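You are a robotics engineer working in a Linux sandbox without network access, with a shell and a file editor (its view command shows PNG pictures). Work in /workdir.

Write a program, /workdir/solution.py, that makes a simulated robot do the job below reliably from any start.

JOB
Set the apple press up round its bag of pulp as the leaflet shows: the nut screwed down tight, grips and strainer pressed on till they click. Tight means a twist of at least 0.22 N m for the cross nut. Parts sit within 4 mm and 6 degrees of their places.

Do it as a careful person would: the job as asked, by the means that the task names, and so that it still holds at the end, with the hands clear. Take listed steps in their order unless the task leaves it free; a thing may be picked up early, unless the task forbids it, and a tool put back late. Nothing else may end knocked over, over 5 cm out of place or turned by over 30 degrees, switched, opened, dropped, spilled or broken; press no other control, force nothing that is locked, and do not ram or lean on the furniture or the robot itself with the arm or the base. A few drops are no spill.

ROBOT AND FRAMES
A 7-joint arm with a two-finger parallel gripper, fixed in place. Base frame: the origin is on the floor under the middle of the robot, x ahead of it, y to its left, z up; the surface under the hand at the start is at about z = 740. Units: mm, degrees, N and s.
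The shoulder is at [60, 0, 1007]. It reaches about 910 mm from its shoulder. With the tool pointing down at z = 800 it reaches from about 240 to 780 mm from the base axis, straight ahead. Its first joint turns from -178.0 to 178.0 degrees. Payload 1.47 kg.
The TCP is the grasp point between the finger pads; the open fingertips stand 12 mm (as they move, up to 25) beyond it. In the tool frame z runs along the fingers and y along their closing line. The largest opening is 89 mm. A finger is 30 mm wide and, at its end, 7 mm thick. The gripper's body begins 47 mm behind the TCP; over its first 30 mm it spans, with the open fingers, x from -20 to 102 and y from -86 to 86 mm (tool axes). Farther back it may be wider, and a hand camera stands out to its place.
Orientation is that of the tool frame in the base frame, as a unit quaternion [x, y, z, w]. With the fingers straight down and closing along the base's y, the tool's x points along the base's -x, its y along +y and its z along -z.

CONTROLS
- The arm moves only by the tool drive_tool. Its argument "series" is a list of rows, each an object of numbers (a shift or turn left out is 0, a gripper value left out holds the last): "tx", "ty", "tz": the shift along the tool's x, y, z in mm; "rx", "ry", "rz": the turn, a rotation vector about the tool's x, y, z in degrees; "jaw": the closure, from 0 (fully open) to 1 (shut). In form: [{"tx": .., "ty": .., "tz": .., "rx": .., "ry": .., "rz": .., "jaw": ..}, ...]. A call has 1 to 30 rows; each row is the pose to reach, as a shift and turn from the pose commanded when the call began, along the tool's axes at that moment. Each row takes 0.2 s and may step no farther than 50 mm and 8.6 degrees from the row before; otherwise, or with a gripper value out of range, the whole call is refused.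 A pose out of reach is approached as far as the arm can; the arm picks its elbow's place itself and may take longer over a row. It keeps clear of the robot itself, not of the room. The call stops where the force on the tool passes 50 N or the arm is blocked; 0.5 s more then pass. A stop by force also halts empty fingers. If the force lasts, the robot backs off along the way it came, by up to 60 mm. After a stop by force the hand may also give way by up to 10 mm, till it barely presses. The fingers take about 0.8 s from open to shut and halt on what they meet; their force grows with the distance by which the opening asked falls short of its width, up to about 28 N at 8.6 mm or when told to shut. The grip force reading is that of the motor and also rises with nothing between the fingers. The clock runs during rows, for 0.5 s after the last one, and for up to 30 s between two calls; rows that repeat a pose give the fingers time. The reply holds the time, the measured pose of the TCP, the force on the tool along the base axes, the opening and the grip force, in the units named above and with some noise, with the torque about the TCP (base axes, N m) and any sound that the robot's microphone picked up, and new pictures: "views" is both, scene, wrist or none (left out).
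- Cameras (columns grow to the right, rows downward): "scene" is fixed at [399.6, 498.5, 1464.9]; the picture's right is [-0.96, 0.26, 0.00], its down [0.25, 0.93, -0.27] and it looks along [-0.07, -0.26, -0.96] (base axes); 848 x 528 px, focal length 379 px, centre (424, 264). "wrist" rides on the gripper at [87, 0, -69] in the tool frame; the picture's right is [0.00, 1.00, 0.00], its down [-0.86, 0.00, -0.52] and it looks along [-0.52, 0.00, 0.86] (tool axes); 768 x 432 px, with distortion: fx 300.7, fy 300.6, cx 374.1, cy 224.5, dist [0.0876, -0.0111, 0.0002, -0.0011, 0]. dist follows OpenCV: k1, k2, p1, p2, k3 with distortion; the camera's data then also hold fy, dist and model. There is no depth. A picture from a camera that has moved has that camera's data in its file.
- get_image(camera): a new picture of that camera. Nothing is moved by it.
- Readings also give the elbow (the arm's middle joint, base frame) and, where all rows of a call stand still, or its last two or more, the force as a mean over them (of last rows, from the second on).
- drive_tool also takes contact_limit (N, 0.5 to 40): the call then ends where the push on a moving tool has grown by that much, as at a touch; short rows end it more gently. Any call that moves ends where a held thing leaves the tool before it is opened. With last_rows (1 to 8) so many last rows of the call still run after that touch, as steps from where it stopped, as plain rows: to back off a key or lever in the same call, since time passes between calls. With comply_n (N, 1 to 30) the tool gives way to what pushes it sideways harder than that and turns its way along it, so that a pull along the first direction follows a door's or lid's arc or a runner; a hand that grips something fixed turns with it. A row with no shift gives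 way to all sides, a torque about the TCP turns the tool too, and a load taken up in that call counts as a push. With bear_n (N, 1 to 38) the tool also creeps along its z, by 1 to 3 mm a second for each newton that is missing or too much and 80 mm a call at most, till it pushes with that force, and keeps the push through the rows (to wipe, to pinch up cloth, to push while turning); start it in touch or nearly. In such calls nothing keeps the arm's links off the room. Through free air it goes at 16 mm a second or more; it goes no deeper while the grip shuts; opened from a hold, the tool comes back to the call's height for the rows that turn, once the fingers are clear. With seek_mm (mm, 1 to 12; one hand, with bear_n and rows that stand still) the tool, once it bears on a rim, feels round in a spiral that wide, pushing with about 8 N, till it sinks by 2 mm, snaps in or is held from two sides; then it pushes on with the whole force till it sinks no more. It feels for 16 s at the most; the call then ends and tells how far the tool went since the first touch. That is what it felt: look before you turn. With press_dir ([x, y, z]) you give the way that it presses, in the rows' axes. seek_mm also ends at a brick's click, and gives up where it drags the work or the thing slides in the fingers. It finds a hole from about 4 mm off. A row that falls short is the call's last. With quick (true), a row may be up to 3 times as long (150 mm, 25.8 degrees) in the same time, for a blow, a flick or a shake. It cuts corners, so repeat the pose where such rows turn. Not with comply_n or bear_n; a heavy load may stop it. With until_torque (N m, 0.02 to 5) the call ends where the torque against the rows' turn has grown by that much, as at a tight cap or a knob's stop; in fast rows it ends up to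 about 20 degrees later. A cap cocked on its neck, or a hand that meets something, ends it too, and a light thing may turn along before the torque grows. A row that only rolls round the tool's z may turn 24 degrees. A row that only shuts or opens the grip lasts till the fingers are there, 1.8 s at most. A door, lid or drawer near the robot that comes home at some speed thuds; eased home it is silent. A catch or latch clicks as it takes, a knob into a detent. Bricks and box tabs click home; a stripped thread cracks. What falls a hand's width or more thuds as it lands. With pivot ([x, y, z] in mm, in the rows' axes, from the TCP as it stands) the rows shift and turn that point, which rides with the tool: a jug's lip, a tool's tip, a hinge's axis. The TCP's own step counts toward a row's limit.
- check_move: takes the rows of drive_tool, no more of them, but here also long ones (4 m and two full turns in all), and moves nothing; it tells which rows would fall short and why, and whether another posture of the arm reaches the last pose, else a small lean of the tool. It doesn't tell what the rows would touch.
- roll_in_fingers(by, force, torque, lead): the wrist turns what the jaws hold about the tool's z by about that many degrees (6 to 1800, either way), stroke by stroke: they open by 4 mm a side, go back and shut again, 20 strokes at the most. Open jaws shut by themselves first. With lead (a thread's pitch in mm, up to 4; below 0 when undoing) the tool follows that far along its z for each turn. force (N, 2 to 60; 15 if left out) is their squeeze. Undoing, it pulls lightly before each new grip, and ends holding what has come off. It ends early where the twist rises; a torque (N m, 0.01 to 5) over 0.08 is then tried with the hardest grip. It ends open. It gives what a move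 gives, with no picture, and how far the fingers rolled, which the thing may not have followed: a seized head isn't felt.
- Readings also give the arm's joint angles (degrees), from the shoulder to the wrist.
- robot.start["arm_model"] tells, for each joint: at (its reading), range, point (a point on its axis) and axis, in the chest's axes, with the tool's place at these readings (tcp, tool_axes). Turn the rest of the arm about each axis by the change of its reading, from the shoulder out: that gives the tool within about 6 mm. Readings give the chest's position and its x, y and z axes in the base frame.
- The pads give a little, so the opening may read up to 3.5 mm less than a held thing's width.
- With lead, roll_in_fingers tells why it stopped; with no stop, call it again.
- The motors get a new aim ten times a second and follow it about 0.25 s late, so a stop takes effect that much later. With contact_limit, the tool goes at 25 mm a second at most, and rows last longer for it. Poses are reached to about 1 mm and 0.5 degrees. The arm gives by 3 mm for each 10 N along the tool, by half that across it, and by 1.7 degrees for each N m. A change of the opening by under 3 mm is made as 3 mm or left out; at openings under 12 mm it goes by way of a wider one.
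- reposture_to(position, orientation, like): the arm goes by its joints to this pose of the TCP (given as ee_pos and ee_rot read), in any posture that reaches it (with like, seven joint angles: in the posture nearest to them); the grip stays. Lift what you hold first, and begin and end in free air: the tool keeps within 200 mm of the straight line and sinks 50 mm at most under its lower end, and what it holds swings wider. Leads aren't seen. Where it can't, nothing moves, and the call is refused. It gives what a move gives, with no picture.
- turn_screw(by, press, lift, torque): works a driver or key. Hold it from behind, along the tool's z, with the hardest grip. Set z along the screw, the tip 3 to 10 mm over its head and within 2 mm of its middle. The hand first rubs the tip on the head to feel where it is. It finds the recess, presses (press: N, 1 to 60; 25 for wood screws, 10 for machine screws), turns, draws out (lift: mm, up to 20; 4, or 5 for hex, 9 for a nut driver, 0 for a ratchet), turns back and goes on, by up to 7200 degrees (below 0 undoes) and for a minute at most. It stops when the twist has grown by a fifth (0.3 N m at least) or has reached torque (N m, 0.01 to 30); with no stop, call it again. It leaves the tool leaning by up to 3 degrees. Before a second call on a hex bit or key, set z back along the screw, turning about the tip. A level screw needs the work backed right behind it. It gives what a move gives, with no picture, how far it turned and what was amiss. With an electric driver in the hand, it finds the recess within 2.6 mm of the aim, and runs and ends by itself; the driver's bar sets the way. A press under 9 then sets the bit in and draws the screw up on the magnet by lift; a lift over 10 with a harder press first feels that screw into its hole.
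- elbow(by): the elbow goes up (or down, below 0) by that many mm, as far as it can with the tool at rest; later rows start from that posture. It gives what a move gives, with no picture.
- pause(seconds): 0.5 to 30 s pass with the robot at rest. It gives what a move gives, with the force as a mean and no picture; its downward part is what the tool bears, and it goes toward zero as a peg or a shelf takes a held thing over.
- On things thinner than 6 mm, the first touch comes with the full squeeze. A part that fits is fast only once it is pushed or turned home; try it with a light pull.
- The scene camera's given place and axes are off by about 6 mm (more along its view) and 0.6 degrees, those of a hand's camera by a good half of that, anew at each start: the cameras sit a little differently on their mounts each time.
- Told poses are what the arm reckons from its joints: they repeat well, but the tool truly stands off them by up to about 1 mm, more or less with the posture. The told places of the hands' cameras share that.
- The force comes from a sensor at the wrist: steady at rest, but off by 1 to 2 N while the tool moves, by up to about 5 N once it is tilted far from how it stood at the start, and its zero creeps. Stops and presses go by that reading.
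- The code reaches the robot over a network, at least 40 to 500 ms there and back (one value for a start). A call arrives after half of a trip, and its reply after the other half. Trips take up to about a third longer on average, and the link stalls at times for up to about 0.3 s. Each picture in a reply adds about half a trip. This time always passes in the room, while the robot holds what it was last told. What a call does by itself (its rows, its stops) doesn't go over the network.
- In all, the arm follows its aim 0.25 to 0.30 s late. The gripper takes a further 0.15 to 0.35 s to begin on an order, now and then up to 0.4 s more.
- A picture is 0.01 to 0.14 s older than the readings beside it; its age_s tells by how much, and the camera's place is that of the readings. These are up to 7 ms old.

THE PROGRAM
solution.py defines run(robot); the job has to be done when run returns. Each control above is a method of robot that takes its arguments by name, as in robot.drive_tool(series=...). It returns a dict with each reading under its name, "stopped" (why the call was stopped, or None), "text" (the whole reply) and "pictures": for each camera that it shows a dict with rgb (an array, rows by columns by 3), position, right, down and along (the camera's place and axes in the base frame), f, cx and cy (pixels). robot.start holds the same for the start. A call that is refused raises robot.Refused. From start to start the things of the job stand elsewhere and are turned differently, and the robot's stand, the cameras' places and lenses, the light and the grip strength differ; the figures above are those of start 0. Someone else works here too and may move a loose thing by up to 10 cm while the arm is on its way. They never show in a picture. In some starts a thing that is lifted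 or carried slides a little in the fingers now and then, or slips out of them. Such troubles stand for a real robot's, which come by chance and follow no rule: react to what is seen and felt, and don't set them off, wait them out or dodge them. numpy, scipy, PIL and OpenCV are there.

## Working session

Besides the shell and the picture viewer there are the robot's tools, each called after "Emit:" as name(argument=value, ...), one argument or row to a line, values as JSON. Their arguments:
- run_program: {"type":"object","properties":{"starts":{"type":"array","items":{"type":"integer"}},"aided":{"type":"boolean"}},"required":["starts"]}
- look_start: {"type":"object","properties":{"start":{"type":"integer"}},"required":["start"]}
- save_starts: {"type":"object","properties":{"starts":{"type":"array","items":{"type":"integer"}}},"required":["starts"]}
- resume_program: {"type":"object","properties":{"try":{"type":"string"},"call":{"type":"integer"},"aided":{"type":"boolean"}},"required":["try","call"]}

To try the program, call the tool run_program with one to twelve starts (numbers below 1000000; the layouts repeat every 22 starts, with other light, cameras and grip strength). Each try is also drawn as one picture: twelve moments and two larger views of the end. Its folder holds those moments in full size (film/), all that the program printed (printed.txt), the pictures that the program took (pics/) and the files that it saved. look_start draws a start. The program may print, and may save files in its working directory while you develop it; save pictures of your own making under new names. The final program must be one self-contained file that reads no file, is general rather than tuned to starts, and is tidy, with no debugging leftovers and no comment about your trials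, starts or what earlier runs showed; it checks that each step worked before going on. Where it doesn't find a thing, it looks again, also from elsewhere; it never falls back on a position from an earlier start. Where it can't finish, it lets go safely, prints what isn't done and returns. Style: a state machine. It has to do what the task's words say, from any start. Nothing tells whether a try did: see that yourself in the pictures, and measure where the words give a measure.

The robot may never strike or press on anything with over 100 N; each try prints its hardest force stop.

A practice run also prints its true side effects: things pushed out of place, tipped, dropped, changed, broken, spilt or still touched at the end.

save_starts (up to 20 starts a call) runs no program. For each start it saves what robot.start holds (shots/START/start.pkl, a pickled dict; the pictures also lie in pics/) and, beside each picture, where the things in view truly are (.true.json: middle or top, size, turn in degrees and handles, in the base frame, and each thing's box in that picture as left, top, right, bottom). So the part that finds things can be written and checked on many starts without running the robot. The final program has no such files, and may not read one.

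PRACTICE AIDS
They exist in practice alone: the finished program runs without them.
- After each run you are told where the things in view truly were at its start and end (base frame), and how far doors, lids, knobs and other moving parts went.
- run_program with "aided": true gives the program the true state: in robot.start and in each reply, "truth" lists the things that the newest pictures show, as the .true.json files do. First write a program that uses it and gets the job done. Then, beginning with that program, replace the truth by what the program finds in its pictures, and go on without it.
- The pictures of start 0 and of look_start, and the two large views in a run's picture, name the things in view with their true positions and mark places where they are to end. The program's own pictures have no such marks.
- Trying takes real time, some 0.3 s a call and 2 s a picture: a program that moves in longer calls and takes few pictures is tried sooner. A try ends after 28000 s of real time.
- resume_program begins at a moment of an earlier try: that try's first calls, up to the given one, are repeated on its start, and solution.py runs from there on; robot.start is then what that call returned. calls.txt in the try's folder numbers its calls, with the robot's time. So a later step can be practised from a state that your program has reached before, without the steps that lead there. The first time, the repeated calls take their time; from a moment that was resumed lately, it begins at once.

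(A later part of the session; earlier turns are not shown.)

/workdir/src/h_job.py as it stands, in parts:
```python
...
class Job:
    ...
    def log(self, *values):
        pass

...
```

Emit:
run_program(
  starts=[0,2,3,5,7,9,10,11],
)

```text
start 0: the program ran to its end; ended at 1385 s after 729 calls; force stops 0; side effects: none; picture: runs/018_start0/film.png
truly, at the start (base frame, mm): half plate middle [560.0, 166.0, 758.0], turned -46.0 degrees; half plate middle [661.0, 284.0, 758.0], turned -40.0 degrees; press block middle [625.0, -126.0, 752.0], turned -44.0 degrees; press block middle [406.0, 147.0, 752.0], turned 43.0 degrees; press block middle [455.0, 83.0, 752.0], turned 26.0 degrees; press block middle [506.0, 27.0, 752.0], turned 60.0 degrees; press block middle [569.0, -12.0, 752.0], turned 39.0 degrees; press block middle [653.0, -59.0, 752.0], turned -41.0 degrees; thrust plate middle [784.0, 105.0, 753.0], turned 94.0 degrees; blue juice dish middle [199.0, 344.0, 762.0], turned 48.0 degrees; green basket half middle [584.0, 580.0, 792.0], turned 68.0 degrees; red basket half middle [232.0, 512.0, 792.0], turned 116.0 degrees; basket pin middle [117.0, 659.0, 795.0], turned -45.0 degrees; basket pin middle [156.0, 698.0, 795.0], turned -45.0 degrees; cross nut middle [10.0, 684.0, 755.0], turned 72.0 degrees; outlet strainer middle [79.0, 621.0, 791.0], turned -45.0 degrees
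truly, at the end (base frame, mm): half plate middle [478.0, 405.0, 908.0], turned -45.0 degrees; half plate middle [425.0, 351.0, 908.0], turned 135.0 degrees; press block middle [426.0, 405.0, 962.0], turned 45.0 degrees; press block middle [425.0, 351.0, 946.0], turned 135.0 degrees; press block middle [479.0, 405.0, 946.0], turned -45.0 degrees; press block middle [479.0, 351.0, 962.0], turned -135.0 degrees; press block middle [478.0, 351.0, 930.0], turned -135.0 degrees; press block middle [425.0, 405.0, 930.0], turned 45.0 degrees; thrust plate middle [450.0, 378.0, 987.0], turned -132.0 degrees; blue juice dish middle [199.0, 344.0, 762.0], turned 48.0 degrees; green basket half middle [478.0, 404.0, 862.0], turned -45.0 degrees; red basket half middle [425.0, 351.0, 862.0], turned 135.0 degrees; basket pin middle [381.0, 448.0, 868.0], turned 15.0 degrees; basket pin middle [522.0, 307.0, 868.0], turned -165.0 degrees; cross nut middle [41.0, 481.0, 755.0], turned 180.0 degrees; outlet strainer middle [79.0, 621.0, 791.0], turned -45.0 degrees
block: it doesn't go into its place
Not done: nut, grip, grip, dish, strainer

start 2: the program ran to its end; ended at 451 s after 185 calls; force stops 0; side effects: none; picture: runs/018_start2/film.png
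truly, at the start (base frame, mm): half plate middle [474.0, -255.0, 758.0], turned -78.0 degrees; half plate middle [593.0, -278.0, 758.0], turned -78.0 degrees; press block middle [263.0, -519.0, 752.0], turned 81.0 degrees; press block middle [327.0, -103.0, 752.0], turned 121.0 degrees; press block middle [341.0, -239.0, 752.0], turned -80.0 degrees; press block middle [336.0, -361.0, 752.0], turned -2.0 degrees; press block middle [365.0, -424.0, 752.0], turned 178.0 degrees; press block middle [402.0, -568.0, 752.0], turned -70.0 degrees; thrust plate middle [524.0, -461.0, 753.0], turned 129.0 degrees; blue juice dish middle [614.0, 263.0, 762.0], turned 95.0 degrees; green basket half middle [690.0, 107.0, 792.0], turned -167.0 degrees; red basket half middle [393.0, 182.0, 792.0], turned 142.0 degrees; basket pin middle [499.0, 383.0, 795.0], turned -90.0 degrees; basket pin middle [554.0, 383.0, 795.0], turned -90.0 degrees; cross nut middle [335.0, 379.0, 755.0], turned 37.0 degrees; outlet strainer middle [445.0, 383.0, 791.0], turned -90.0 degrees
truly, at the end (base frame, mm): half plate middle [474.0, -255.0, 758.0], turned -78.0 degrees; half plate middle [593.0, -278.0, 758.0], turned -78.0 degrees; press block middle [263.0, -519.0, 752.0], turned 81.0 degrees; press block middle [327.0, -103.0, 752.0], turned 121.0 degrees; press block middle [341.0, -239.0, 752.0], turned -80.0 degrees; press block middle [336.0, -361.0, 752.0], turned -2.0 degrees; press block middle [365.0, -424.0, 752.0], turned 178.0 degrees; press block middle [402.0, -568.0, 752.0], turned -70.0 degrees; thrust plate middle [524.0, -461.0, 753.0], turned 129.0 degrees; blue juice dish middle [614.0, 263.0, 762.0], turned 95.0 degrees; green basket half middle [671.0, 96.0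, 790.0], turned 127.0 degrees; red basket half middle [393.0, 182.0, 792.0], turned 142.0 degrees; basket pin middle [499.0, 383.0, 795.0], turned -90.0 degrees; basket pin middle [554.0, 383.0, 795.0], turned -90.0 degrees; cross nut middle [335.0, 379.0, 755.0], turned 37.0 degrees; outlet strainer middle [445.0, 383.0, 791.0], turned -90.0 degrees
green half: the arm was stopped on its way
green half: no grasp fits
green half: no grasp fits
green half: no grasp fits
green half: no grasp fits
green half: no grasp fits
green half: no grasp fits
green half: no grasp fits
Not done: green half, red half, pin, pin, half plate, half plate, block, block, block, block, block, block, thrust plate, nut, grip, grip, dish, strainer

start 3: the program ran to its end; ended at 1313 s after 725 calls; force stops 0; side effects: none; picture: runs/018_start3/film.png
truly, at the start (base frame, mm): half plate middle [488.0, 240.0, 758.0], turned -47.0 degrees; half plate middle [607.0, 301.0, 758.0], turned -49.0 degrees; press block middle [320.0, 211.0, 752.0], turned 52.0 degrees; press block middle [374.0, 181.0, 752.0], turned 43.0 degrees; press block middle [427.0, 117.0, 752.0], turned 35.0 degrees; press block middle [304.0, 275.0, 752.0], turned 40.0 degrees; press block middle [476.0, 51.0, 752.0], turned 43.0 degrees; press block middle [538.0, 8.0, 752.0], turned -106.0 degrees; thrust plate middle [648.0, 118.0, 753.0], turned 132.0 degrees; blue juice dish middle [145.0, 363.0, 762.0], turned 16.0 degrees; green basket half middle [257.0, 737.0, 792.0], turned -34.0 degrees; red basket half middle [135.0, 571.0, 792.0], turned 125.0 degrees; basket pin middle [46.0, 730.0, 795.0], turned -45.0 degrees; basket pin middle [85.0, 769.0, 795.0], turned -45.0 degrees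; cross nut middle [-34.0, 540.0, 760.0], turned -49.0 degrees; outlet strainer middle [8.0, 692.0, 791.0], turned -45.0 degrees
truly, at the end (base frame, mm): half plate middle [354.0, 419.0, 908.0], turned 135.0 degrees; half plate middle [406.0, 472.0, 908.0], turned -45.0 degrees; press block middle [407.0, 419.0, 962.0], turned 47.0 degrees; press block middle [354.0, 417.0, 946.0], turned 136.0 degrees; press block middle [406.0, 472.0, 946.0], turned -44.0 degrees; press block middle [353.0, 470.0, 962.0], turned 46.0 degrees; press block middle [407.0, 418.0, 930.0], turned 46.0 degrees; press block middle [353.0, 472.0, 930.0], turned -134.0 degrees; thrust plate middle [379.0, 448.0, 987.0], turned -174.0 degrees; blue juice dish middle [263.0, 332.0, 762.0], turned 135.0 degrees; green basket half middle [406.0, 474.0, 862.0], turned -44.0 degrees; red basket half middle [353.0, 420.0, 862.0], turned 135.0 degrees; basket pin middle [309.0, 517.0, 868.0], turned 179.0 degrees; basket pin middle [450.0, 377.0, 868.0], turned 1.0 degrees; cross nut middle [380.0, 448.0, 1020.0], turned -164.0 degrees; outlet strainer middle [282.0, 350.0, 818.0], turned -133.0 degrees
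half plate: it doesn't go into its place
block: the fingers didn't close on it
block: the arm was stopped on its way
The press is set up.

start 5: the program ran to its end; ended at 2071 s after 1161 calls; force stops 1, the hardest at 50 N; side effects: none; picture: runs/018_start5/film.png
truly, at the start (base frame, mm): half plate middle [484.0, -226.0, 758.0], turned -84.0 degrees; half plate middle [610.0, -213.0, 758.0], turned -117.0 degrees; press block middle [350.0, -100.0, 752.0], turned -162.0 degrees; press block middle [325.0, -291.0, 752.0], turned 8.0 degrees; press block middle [345.0, -247.0, 752.0], turned 0.0 degrees; press block middle [336.0, -533.0, 752.0], turned 163.0 degrees; press block middle [417.0, -368.0, 752.0], turned -5.0 degrees; press block middle [347.0, -465.0, 752.0], turned -8.0 degrees; thrust plate middle [611.0, -483.0, 753.0], turned -86.0 degrees; blue juice dish middle [310.0, 308.0, 762.0], turned 28.0 degrees; green basket half middle [758.0, 220.0, 792.0], turned -8.0 degrees; red basket half middle [493.0, 268.0, 792.0], turned -61.0 degrees; basket pin middle [499.0, 433.0, 795.0], turned -90.0 degrees; basket pin middle [554.0, 433.0, 795.0], turned -90.0 degrees; cross nut middle [362.0, 527.0, 755.0], turned 161.0 degrees; outlet strainer middle [445.0, 433.0, 791.0], turned -90.0 degrees
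truly, at the end (base frame, mm): half plate middle [499.0, -4.0, 908.0], turned 91.0 degrees; half plate middle [574.0, -4.0, 908.0], turned -89.0 degrees; press block middle [350.0, -100.0, 752.0], turned -162.0 degrees; press block middle [325.0, -291.0, 752.0], turned 8.0 degrees; press block middle [345.0, -247.0, 752.0], turned 0.0 degrees; press block middle [332.0, -543.0, 751.0], turned 160.0 degrees; press block middle [537.0, -42.0, 930.0], turned 1.0 degrees; press block middle [536.0, 34.0, 930.0], turned -180.0 degrees; thrust plate middle [611.0, -483.0, 753.0], turned -86.0 degrees; blue juice dish middle [310.0, 308.0, 762.0], turned 28.0 degrees; green basket half middle [574.0, -4.0, 862.0], turned -90.0 degrees; red basket half middle [497.0, -5.0, 862.0], turned 91.0 degrees; basket pin middle [536.0, -103.0, 868.0], turned 136.0 degrees; basket pin middle [535.0, 95.0, 868.0], turned -47.0 degrees; cross nut middle [362.0, 527.0, 755.0], turned 161.0 degrees; outlet strainer middle [445.0, 433.0, 791.0], turned -90.0 degrees
pin: the arm was stopped on its way
block: it doesn't go into its place
block: it doesn't go into its place
block: it doesn't go into its place
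block: the fingers met something on the way down
block: it doesn't go into its place
block: it doesn't go into its place
block: it doesn't go into its place
block: the arm was stopped on its way
block: it doesn't go into its place
block: it has slid too far in the fingers
block: it has slid too far in the fingers
block: it doesn't go into its place
block: it doesn't go into its place
block: it has slid too far in the fingers
block: it doesn't go into its place
block: it doesn't go into its place
Not done: block, block, block, block, thrust plate, nut, grip, grip, dish, strainer

start 7: the program ran to its end; ended at 1910 s after 1040 calls; force stops 0; side effects: none; picture: runs/018_start7/film.png
truly, at the start (base frame, mm): half plate middle [505.0, 225.0, 758.0], turned -44.0 degrees; half plate middle [600.0, 294.0, 758.0], turned -48.0 degrees; press block middle [358.0, 175.0, 752.0], turned 38.0 degrees; press block middle [293.0, 231.0, 752.0], turned 24.0 degrees; press block middle [424.0, 122.0, 752.0], turned 65.0 degrees; press block middle [483.0, 63.0, 752.0], turned 44.0 degrees; press block middle [573.0, 40.0, 752.0], turned 55.0 degrees; press block middle [759.0, 16.0, 752.0], turned 60.0 degrees; thrust plate middle [690.0, 116.0, 753.0], turned -125.0 degrees; blue juice dish middle [143.0, 387.0, 762.0], turned 24.0 degrees; green basket half middle [373.0, 610.0, 792.0], turned -115.0 degrees; red basket half middle [175.0, 536.0, 792.0], turned 138.0 degrees; basket pin middle [82.0, 694.0, 795.0], turned -45.0 degrees; basket pin middle [121.0, 733.0, 795.0], turned -45.0 degrees; cross nut middle [220.0, 813.0, 755.0], turned 163.0 degrees; outlet strainer middle [44.0, 656.0, 791.0], turned -45.0 degrees
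truly, at the end (base frame, mm): half plate middle [389.0, 388.0, 908.0], turned 135.0 degrees; half plate middle [442.0, 442.0, 908.0], turned -45.0 degrees; press block middle [388.0, 389.0, 946.0], turned 135.0 degrees; press block middle [388.0, 443.0, 962.0], turned 45.0 degrees; press block middle [442.0, 443.0, 946.0], turned -45.0 degrees; press block middle [388.0, 442.0, 930.0], turned 45.0 degrees; press block middle [442.0, 389.0, 962.0], turned 45.0 degrees; press block middle [442.0, 388.0, 930.0], turned -135.0 degrees; thrust plate middle [415.0, 413.0, 987.0], turned -83.0 degrees; blue juice dish middle [143.0, 387.0, 762.0], turned 24.0 degrees; green basket half middle [442.0, 441.0, 862.0], turned -45.0 degrees; red basket half middle [388.0, 387.0, 862.0], turned 135.0 degrees; basket pin middle [344.0, 483.0, 868.0], turned 16.0 degrees; basket pin middle [485.0, 344.0, 868.0], turned 16.0 degrees; cross nut middle [220.0, 813.0, 755.0], turned 163.0 degrees; outlet strainer middle [44.0, 656.0, 791.0], turned -45.0 degrees
half plate: it doesn't go into its place
half plate: it doesn't go into its place
half plate: it doesn't go into its place
block: it doesn't go into its place
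block: it doesn't go into its place
block: it doesn't go into its place
block: it doesn't go into its place
nut: no grasp fits
nut: no grasp fits
nut: no grasp fits
nut: no grasp fits
nut: no grasp fits
nut: no grasp fits
nut: no grasp fits
nut: no grasp fits
Not done: nut, grip, grip, dish, strainer

start 9: the program ran to its end; ended at 1149 s after 681 calls; force stops 0; side effects: none; picture: runs/018_start9/film.png
truly, at the start (base frame, mm): half plate middle [438.0, -218.0, 758.0], turned -81.0 degrees; half plate middle [568.0, -252.0, 758.0], turned -73.0 degrees; press block middle [281.0, -92.0, 752.0], turned 12.0 degrees; press block middle [300.0, -162.0, 752.0], turned 9.0 degrees; press block middle [573.0, -439.0, 752.0], turned 140.0 degrees; press block middle [299.0, -358.0, 752.0], turned 12.0 degrees; press block middle [436.0, -409.0, 752.0], turned 59.0 degrees; press block middle [307.0, -419.0, 752.0], turned -5.0 degrees; thrust plate middle [279.0, -508.0, 753.0], turned 5.0 degrees; blue juice dish middle [290.0, 210.0, 762.0], turned 175.0 degrees; green basket half middle [634.0, 248.0, 792.0], turned 105.0 degrees; red basket half middle [429.0, 265.0, 792.0], turned 110.0 degrees; basket pin middle [449.0, 433.0, 795.0], turned -90.0 degrees; basket pin middle [504.0, 433.0, 795.0], turned -90.0 degrees; cross nut middle [599.0, 496.0, 755.0], turned 107.0 degrees; outlet strainer middle [395.0, 433.0, 791.0], turned -90.0 degrees
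truly, at the end (base frame, mm): half plate middle [441.0, -214.0, 758.0], turned -82.0 degrees; half plate middle [523.0, -4.0, 908.0], turned -90.0 degrees; press block middle [281.0, -92.0, 752.0], turned 12.0 degrees; press block middle [300.0, -162.0, 752.0], turned 9.0 degrees; press block middle [573.0, -439.0, 752.0], turned 140.0 degrees; press block middle [299.0, -358.0, 752.0], turned 12.0 degrees; press block middle [436.0, -409.0, 752.0], turned 59.0 degrees; press block middle [307.0, -419.0, 752.0], turned -5.0 degrees; thrust plate middle [279.0, -508.0, 753.0], turned 5.0 degrees; blue juice dish middle [290.0, 210.0, 762.0], turned 175.0 degrees; green basket half middle [525.0, -5.0, 862.0], turned 89.0 degrees; red basket half middle [446.0, -5.0, 862.0], turned 91.0 degrees; basket pin middle [485.0, -103.0, 868.0], turned 136.0 degrees; basket pin middle [486.0, 110.0, 870.0], turned -44.0 degrees; cross nut middle [599.0, 496.0, 755.0], turned 107.0 degrees; outlet strainer middle [395.0, 433.0, 791.0], turned -90.0 degrees
green half: the arm was stopped on its way
half plate: it doesn't go into its place
half plate: it doesn't go into its place
half plate: it doesn't go into its place
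half plate: it doesn't go into its place
half plate: it doesn't go into its place
half plate: it has slid too far in the fingers
half plate: it doesn't go into its place
half plate: it doesn't go into its place
Not done: half plate, block, block, block, block, block, block, thrust plate, nut, grip, grip, dish, strainer

start 10: the program ran to its end; ended at 924 s after 495 calls; force stops 0; side effects: none; picture: runs/018_start10/film.png
truly, at the start (base frame, mm): half plate middle [514.0, 229.0, 758.0], turned -37.0 degrees; half plate middle [594.0, 361.0, 758.0], turned -35.0 degrees; press block middle [196.0, 311.0, 752.0], turned -95.0 degrees; press block middle [280.0, 253.0, 752.0], turned 42.0 degrees; press block middle [425.0, 125.0, 752.0], turned 52.0 degrees; press block middle [476.0, 85.0, 752.0], turned 28.0 degrees; press block middle [622.0, -9.0, 752.0], turned -84.0 degrees; press block middle [522.0, 36.0, 752.0], turned -144.0 degrees; thrust plate middle [738.0, 133.0, 753.0], turned -98.0 degrees; blue juice dish middle [113.0, 388.0, 762.0], turned 64.0 degrees; green basket half middle [317.0, 699.0, 792.0], turned -125.0 degrees; red basket half middle [163.0, 575.0, 792.0], turned -41.0 degrees; basket pin middle [46.0, 730.0, 795.0], turned -45.0 degrees; basket pin middle [85.0, 769.0, 795.0], turned -45.0 degrees; cross nut middle [-114.0, 642.0, 755.0], turned 152.0 degrees; outlet strainer middle [9.0, 692.0, 791.0], turned -45.0 degrees
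truly, at the end (base frame, mm): half plate middle [407.0, 477.0, 908.0], turned -44.0 degrees; half plate middle [353.0, 419.0, 908.0], turned 135.0 degrees; press block middle [196.0, 311.0, 752.0], turned -95.0 degrees; press block middle [280.0, 253.0, 752.0], turned 42.0 degrees; press block middle [425.0, 125.0, 752.0], turned 52.0 degrees; press block middle [476.0, 85.0, 752.0], turned 28.0 degrees; press block middle [622.0, -9.0, 752.0], turned -84.0 degrees; press block middle [522.0, 36.0, 752.0], turned -144.0 degrees; thrust plate middle [738.0, 133.0, 753.0], turned -98.0 degrees; blue juice dish middle [113.0, 388.0, 762.0], turned 64.0 degrees; green basket half middle [408.0, 476.0, 862.0], turned -44.0 degrees; red basket half middle [353.0, 419.0, 862.0], turned 135.0 degrees; basket pin middle [310.0, 516.0, 868.0], turned 19.0 degrees; basket pin middle [423.0, 407.0, 900.0], turned 28.0 degrees; cross nut middle [-114.0, 642.0, 755.0], turned 152.0 degrees; outlet strainer middle [9.0, 692.0, 791.0], turned -45.0 degrees
pin: it isn't seen in its place
half plate: it doesn't go into its place
half plate: it doesn't go into its place
half plate: it isn't seen in its place
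half plate: it isn't seen in its place
half plate: it doesn't go into its place
half plate: it isn't seen in its place
half plate: it isn't seen in its place
half plate: it isn't seen in its place
half plate: it isn't seen in its place
Not done: half plate, block, block, block, block, block, block, thrust plate, nut, grip, grip, dish, strainer

start 11: the program ran to its end; ended at 835 s after 476 calls; force stops 0; side effects: none; picture: runs/018_start11/film.png
truly, at the start (base frame, mm): half plate middle [433.0, -265.0, 758.0], turned -82.0 degrees; half plate middle [553.0, -221.0, 758.0], turned -84.0 degrees; press block middle [277.0, -56.0, 752.0], turned 3.0 degrees; press block middle [312.0, -145.0, 752.0], turned 176.0 degrees; press block middle [278.0, -252.0, 752.0], turned 2.0 degrees; press block middle [269.0, -301.0, 752.0], turned 5.0 degrees; press block middle [309.0, -363.0, 752.0], turned 8.0 degrees; press block middle [357.0, -451.0, 752.0], turned 6.0 degrees; thrust plate middle [542.0, -437.0, 753.0], turned -157.0 degrees; blue juice dish middle [274.0, 108.0, 762.0], turned 56.0 degrees; green basket half middle [602.0, 280.0, 792.0], turned 148.0 degrees; red basket half middle [398.0, 249.0, 792.0], turned 92.0 degrees; basket pin middle [449.0, 433.0, 795.0], turned -90.0 degrees; basket pin middle [504.0, 433.0, 795.0], turned -90.0 degrees; cross nut middle [259.0, 338.0, 755.0], turned 124.0 degrees; outlet strainer middle [395.0, 433.0, 791.0], turned -90.0 degrees
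truly, at the end (base frame, mm): half plate middle [433.0, -265.0, 758.0], turned -82.0 degrees; half plate middle [553.0, -221.0, 758.0], turned -84.0 degrees; press block middle [277.0, -56.0, 752.0], turned 3.0 degrees; press block middle [312.0, -145.0, 752.0], turned 176.0 degrees; press block middle [278.0, -252.0, 752.0], turned 2.0 degrees; press block middle [269.0, -301.0, 752.0], turned 5.0 degrees; press block middle [309.0, -363.0, 752.0], turned 8.0 degrees; press block middle [357.0, -451.0, 752.0], turned 6.0 degrees; thrust plate middle [542.0, -437.0, 753.0], turned -157.0 degrees; blue juice dish middle [274.0, 108.0, 762.0], turned 56.0 degrees; green basket half middle [524.0, -1.0, 862.0], turned -90.0 degrees; red basket half middle [448.0, -1.0, 862.0], turned 90.0 degrees; basket pin middle [486.0, 99.0, 868.0], turned -73.0 degrees; basket pin middle [478.0, 226.0, 791.0], turned 152.0 degrees; cross nut middle [259.0, 338.0, 755.0], turned 124.0 degrees; outlet strainer middle [395.0, 433.0, 791.0], turned -90.0 degrees
pin: the arm was stopped on its way
pin: the arm was stopped on its way
pin: it isn't in view
Not done: pin, half plate, half plate, block, block, block, block, block, block, thrust plate, nut, grip, grip, dish, strainer
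```

```bash
cd /workdir; cat > lg <<'E'
#!/bin/sh
# lg RUN FROM TO : log lines between two call numbers
awk -v a=$2 -v b=$3 '/^[a-z_]+ #/{n=substr($2,2)+0; if(n>=a&&n<=b) printf "\n%s %s:", $1, $2; next} n>=a&&n<=b{sub(/^ +/,""); gsub(/; the commanded.*/,""); printf " | %s", $0}' runs/$1/log.txt | grep -v ':$' | cut -c1-${4:-700}
E
chmod +x lg; for s in 0 2 3 5 7 9 10 11; do echo "== $s"; awk '/^[a-z_]+ #/{n=$1 $2} /TROUBLE|STOP drive_tool: stopped in row [0-9]+: the (held|force)|STOP repos|heard|REFUSED dr/{sub(/^ +/,"");gsub(/; the commanded.*/,"");gsub(/drive_tool/,"");printf "%s %s; ", n, substr($0,1,60)}' runs/018_start$s/log.txt | cut -c1-1300; echo; done
```

```text
== 0
lower#199 TROUBLE it doesn't go into its place; 

== 2
carry#41 .heard: thud; carry#41 STOP : stopped in row 4: the held thing left the tool; carry#41 TROUBLE the arm was stopped on its way; plan#56 TROUBLE no grasp fits; plan#75 TROUBLE no grasp fits; plan#93 TROUBLE no grasp fits; plan#111 TROUBLE no grasp fits; plan#129 TROUBLE no grasp fits; plan#147 TROUBLE no grasp fits; plan#165 TROUBLE no grasp fits; 

== 3
lower#155 TROUBLE it doesn't go into its place; grasp#347 TROUBLE the fingers didn't close on it; carry#378 .heard: thud; carry#378 STOP : stopped in row 7: the held thing left the tool; carry#378 TROUBLE the arm was stopped on its way; lower#599 .heard: snap; press_home#643 .heard: snap; press_home#702 .heard: snap; 

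== 5
search#110 STOP : stopped in row 8: the force on the tool passed its li; search#110 TROUBLE the arm was stopped on its way; lower#221 TROUBLE it doesn't go into its place; lower#288 TROUBLE it doesn't go into its place; lower#358 TROUBLE it doesn't go into its place; grasp#413 TROUBLE the fingers met something on the way down; lower#447 TROUBLE it doesn't go into its place; lower#512 TROUBLE it doesn't go into its place; lower#612 TROUBLE it doesn't go into its place; lift#670 STOP : stopped in row 8: the held thing left the tool; lift#670 TROUBLE the arm was stopped on its way; lower#754 TROUBLE it doesn't go into its place; carry#807 TROUBLE it has slid too far in the fingers; line_up#841 TROUBLE it has slid too far in the fingers; lower#883 TROUBLE it doesn't go into its place; lower#946 TROUBLE it doesn't go into its place; carry#999 TROUBLE it has slid too far in the fingers; lower#1042 TROUBLE it doesn't go into its place; lower#1111 TROUBLE it doesn't go into its place; 

== 7
lower#149 TROUBLE it doesn't go into its place; lower#234 TROUBLE it doesn't go into its place; lower#293 TROUBLE it doesn't go into its place; lower#379 TROUBLE it doesn't go into its place; lower#482 TROUBLE it doesn't go into its place; lower#604 TROUBLE it doesn't go into its place; lower#767 TROUBLE it doesn't go into its place; plan#885 TROUBLE no grasp fits; plan#906 TROUBLE no grasp fits; plan#924 TROUBLE no grasp fits; plan#942 TROUBLE no grasp fits; plan#963 TROUBLE no grasp fits; plan#981 TROUBLE no grasp fits; plan#999 TROUBLE no grasp fits; plan#1020 TROUBLE no grasp fits; 

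== 9
carry#41 .heard: thud; carry#41 STOP : stopped in row 8: the held thing left the tool; carry#41 TROUBLE the arm was stopped on its way; lower#225 TROUBLE it doesn't go into its place; lower#288 TROUBLE it doesn't go into its place; lower#351 TROUBLE it doesn't go into its place; lower#413 TROUBLE it doesn't go into its place; lower#475 TROUBLE it doesn't go into its place; line_up#534 TROUBLE it has slid too far in the fingers; lower#574 TROUBLE it doesn't go into its place; lower#636 TROUBLE it doesn't go into its place; 

== 10
inspect#136 TROUBLE it isn't seen in its place; lower#170 TROUBLE it doesn't go into its place; lower#271 TROUBLE it doesn't go into its place; inspect#350 TROUBLE it isn't seen in its place; inspect#365 TROUBLE it isn't seen in its place; lower#409 TROUBLE it doesn't go into its place; inspect#450 TROUBLE it isn't seen in its place; inspect#464 TROUBLE it isn't seen in its place; inspect#478 TROUBLE it isn't seen in its place; inspect#492 TROUBLE it isn't seen in its place; 

== 11
carry#99 reposture_to.heard: thud; carry#99 STOP reposture_to: the held thing left the tool; carry#99 TROUBLE the arm was stopped on its way; carry#390 reposture_to.heard: thud; carry#390 STOP reposture_to: the held thing left the tool; carry#390 TROUBLE the arm was stopped on its way; plan#456 TROUBLE it isn't in view; 
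```

```bash
cd /workdir; ./lg 018_start0 178 250 900; echo; ./lg 018_start3 135 200 900; echo; ./lg 018_start7 128 150 900
```

```text
inspect #181: | look 182 | press [0.2 -1.1 -0.4 0.1 0.0 -0.1] | placed 0.80 [-0.5 -0.1 1.9 -0.0 0.5 -0.1]
plan #182: | plan block fit it 3.90 [626.2 -125.7 750.9] [38.0 0.0 12.0] [-0.00 -1.00]
approach #182: | look 186 | seen 0.80 [-1.3 0.5 0.0]
grasp #186: | grasp 22.00 22.00 [0.33 -0.89 -0.30 -0.10 -0.08 0.01] [-0.40 -0.40 0.80]
lift #189: | lifted 22.00 [-0.10 -0.20 -0.20] [0.02 -0.02 0.00] | look 192 | hold 0.72 1 [-2.5 0.3 -0.5 0.1 -0.4 -0.1]
line_up #195: | look 196 | hold 0.74 1 [-0.09 0.03 0.07 0.11 0.22 0.08] | press [-1.0 -0.4 -0.7 0.0 -0.1 0.2]
lower #199: | lowered 0 4.83 True [-0.20 -0.40 0.40] [0.15 -0.43] | look 203 | hold 0.70 1 [-0.37 -0.06 0.35 0.13 -0.14 -0.01] | press [-1.1 -0.5 -0.4 0.0 -0.0 0.2] | lowered 1 4.90 True [-0.10 -0.20 0.50] [-0.05 0.64] | lowered 2 4.70 True [-0.20 -0.40 0.40] [-0.07 -0.88] | lowered 3 3.70 True [0.10 -0.50 -0.10] [0.47 -0.04] | lowered 4 5.20 True [-0.10 -0.50 0.60] [-0.43 0.42] | lowered 5 4.90 True [-0.20 -0.30 0.70] [-0.17 -0.04] | lowered 6 4.30 True [-0.60 -0.70 0.40] [0.25 -0.40] | lowered 7 4.00 True [-0.30 0.20 0.20] [-0.45 0.88] | lowered 8 7.50 True [-0.50 -0.50 -0.30] [-0.19 -0.96] | lowered 9 5.10 True [0.20 0.00 0.80] [0.49 0.04] | TROUBLE it doesn't go into its place
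search #237: | look 241 | look 245 | look 249 | searched []
plan #249: | plan block fit it 3.91 [654.7 -59.3 750.8] [-38.0 0.0 12.0] [-0.00 -1.00]
approach #249: | look 253 | seen 0.80 [-1.5 0.8 0.1]


inspect #135: | look 136 | press [-0.15 0.61 0.51 -0.08 -0.05 -0.32] | placed 0.67 [-0.0 -0.6 -2.0 -0.4 0.3 44.8]
plan #136: | plan half plate fit it 2.34 [486.3 237.3 756.7] [37.7 -22.6 19.1] [-0.17 -0.98]
approach #136: | look 140 | seen 0.80 [-1.0 1.9 -0.2]
grasp #140: | grasp 22.00 22.00 [0.14 0.53 0.14 0.01 0.16 0.36] [-0.60 0.50 0.80]
lift #144: | lifted 22.00 [-0.50 0.10 -1.00] [-0.03 -0.11 -0.02] | look 147 | hold 0.71 1 [-1.2 -0.9 0.8 -0.2 -0.1 0.0]
line_up #150: | look 151 | hold 0.76 1 [-0.03 -0.05 -0.07 -0.01 0.10 -0.07] | press [0.37 0.13 0.52 0.07 -0.01 -0.26]
lower #155: | lowered 0 28.86 True [-0.7 1.0 -1.2] [-0.25 0.90] | look 158 | hold 0.76 1 [-0.04 -0.02 0.05 0.13 -0.01 -0.01] | press [0.35 0.52 0.01 0.09 -0.06 -0.21] | lowered 1 27.90 True [-0.5 3.3 -1.6] [-0.26 0.56] | lowered 2 24.60 True [-0.6 0.8 -1.2] [-0.88 0.13] | lowered 3 28.00 True [0.9 3.3 -1.9] [0.5 1.4] | lowered 4 28.10 True [2.0 2.8 -1.0] [0.76 -0.76] | lowered 5 29.50 True [1.8 4.9 -1.8] [-1.0 1.7] | lowered 6 28.20 True [1.8 4.2 -2.3] [-0.2 -1.1] | lowered 7 31.30 True [0.1 1.2 -1.4] [-0.1 2.1] | lowered 8 24.50 True [-0.7 3.5 -0.9] [-0.6 1.4] | lowered 9 25.20 True [0.0 2.9 -0.3] [1.5 0.2] | TROUBLE it doesn't go into its place
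search #186: | look 190 | look 194 | look 198 | searched []
plan #198: | plan half plate fit it 2.42 [605.6 298.9 756.0] [37.7 -14.0 23.5] [0.50 -0.87]
approach #198: | look 202 | seen 0.83 [0.24 0.04 -0.09]


inspect #129: | look 130 | press [-0.0 0.8 -1.9 -0.0 -0.0 0.5] | placed 0.70 [-0.7 0.6 0.6 -0.1 0.8 60.3]
plan #130: | plan half plate fit it 2.31 [506.4 226.4 757.8] [37.7 -22.6 19.1] [-0.17 -0.98]
approach #130: | look 134 | seen 0.78 [-0.67 -0.28 -0.02]
grasp #134: | grasp 22.00 22.00 [0.09 0.55 -0.16 -0.17 0.15 -0.14] [0.30 0.20 0.50]
lift #138: | lifted 22.00 [0.20 0.00 -1.00] [-0.02 0.02 -0.01] | look 141 | hold 0.66 1 [-1.7 0.8 0.1 -0.2 0.0 0.1]
line_up #144: | look 145 | hold 0.72 1 [0.03 0.11 -0.04 0.13 -0.02 -0.09] | press [0.48 0.91 0.64 0.01 -0.18 -0.01]
lower #149: | lowered 0 24.78 True [0.20 -0.60 0.40] [0.02 -0.02] | look 152 | hold 0.73 1 [-0.02 0.02 -0.00 -0.06 0.29 0.02] | press [0.1 1.1 0.4 -0.0 -0.1 0.0] | lowered 1 24.97 True [0.30 0.00 0.20] [-0.28 -0.18] | lowered 2 25.07 True [0.20 -0.30 0.50] [0.40 0.20] | lowered 3 25.17 True [0.30 -0.10 0.30] [0.04 0.04] | lowered 4 24.77 True [0.20 -0.30 0.10] [0.04 0.30] | lowered 5 24.87 True [0.20 0.10 0.00] [0.20 -0.27] | lowered 6 24.87 True [0.30 -0.20 0.40] [0.22 0.28] | lowered 7 24.87 True [0.20 0.00 0.50] [-0.39 0.25] | lowered 8 24.87 True [0.50 -0.30 0.30] [-0.2 -1.1] | lowered 9 24.67 True [0.10 -0.20 0.10] [-0.2 1.2] | TROUBLE it doesn't go into its place
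```

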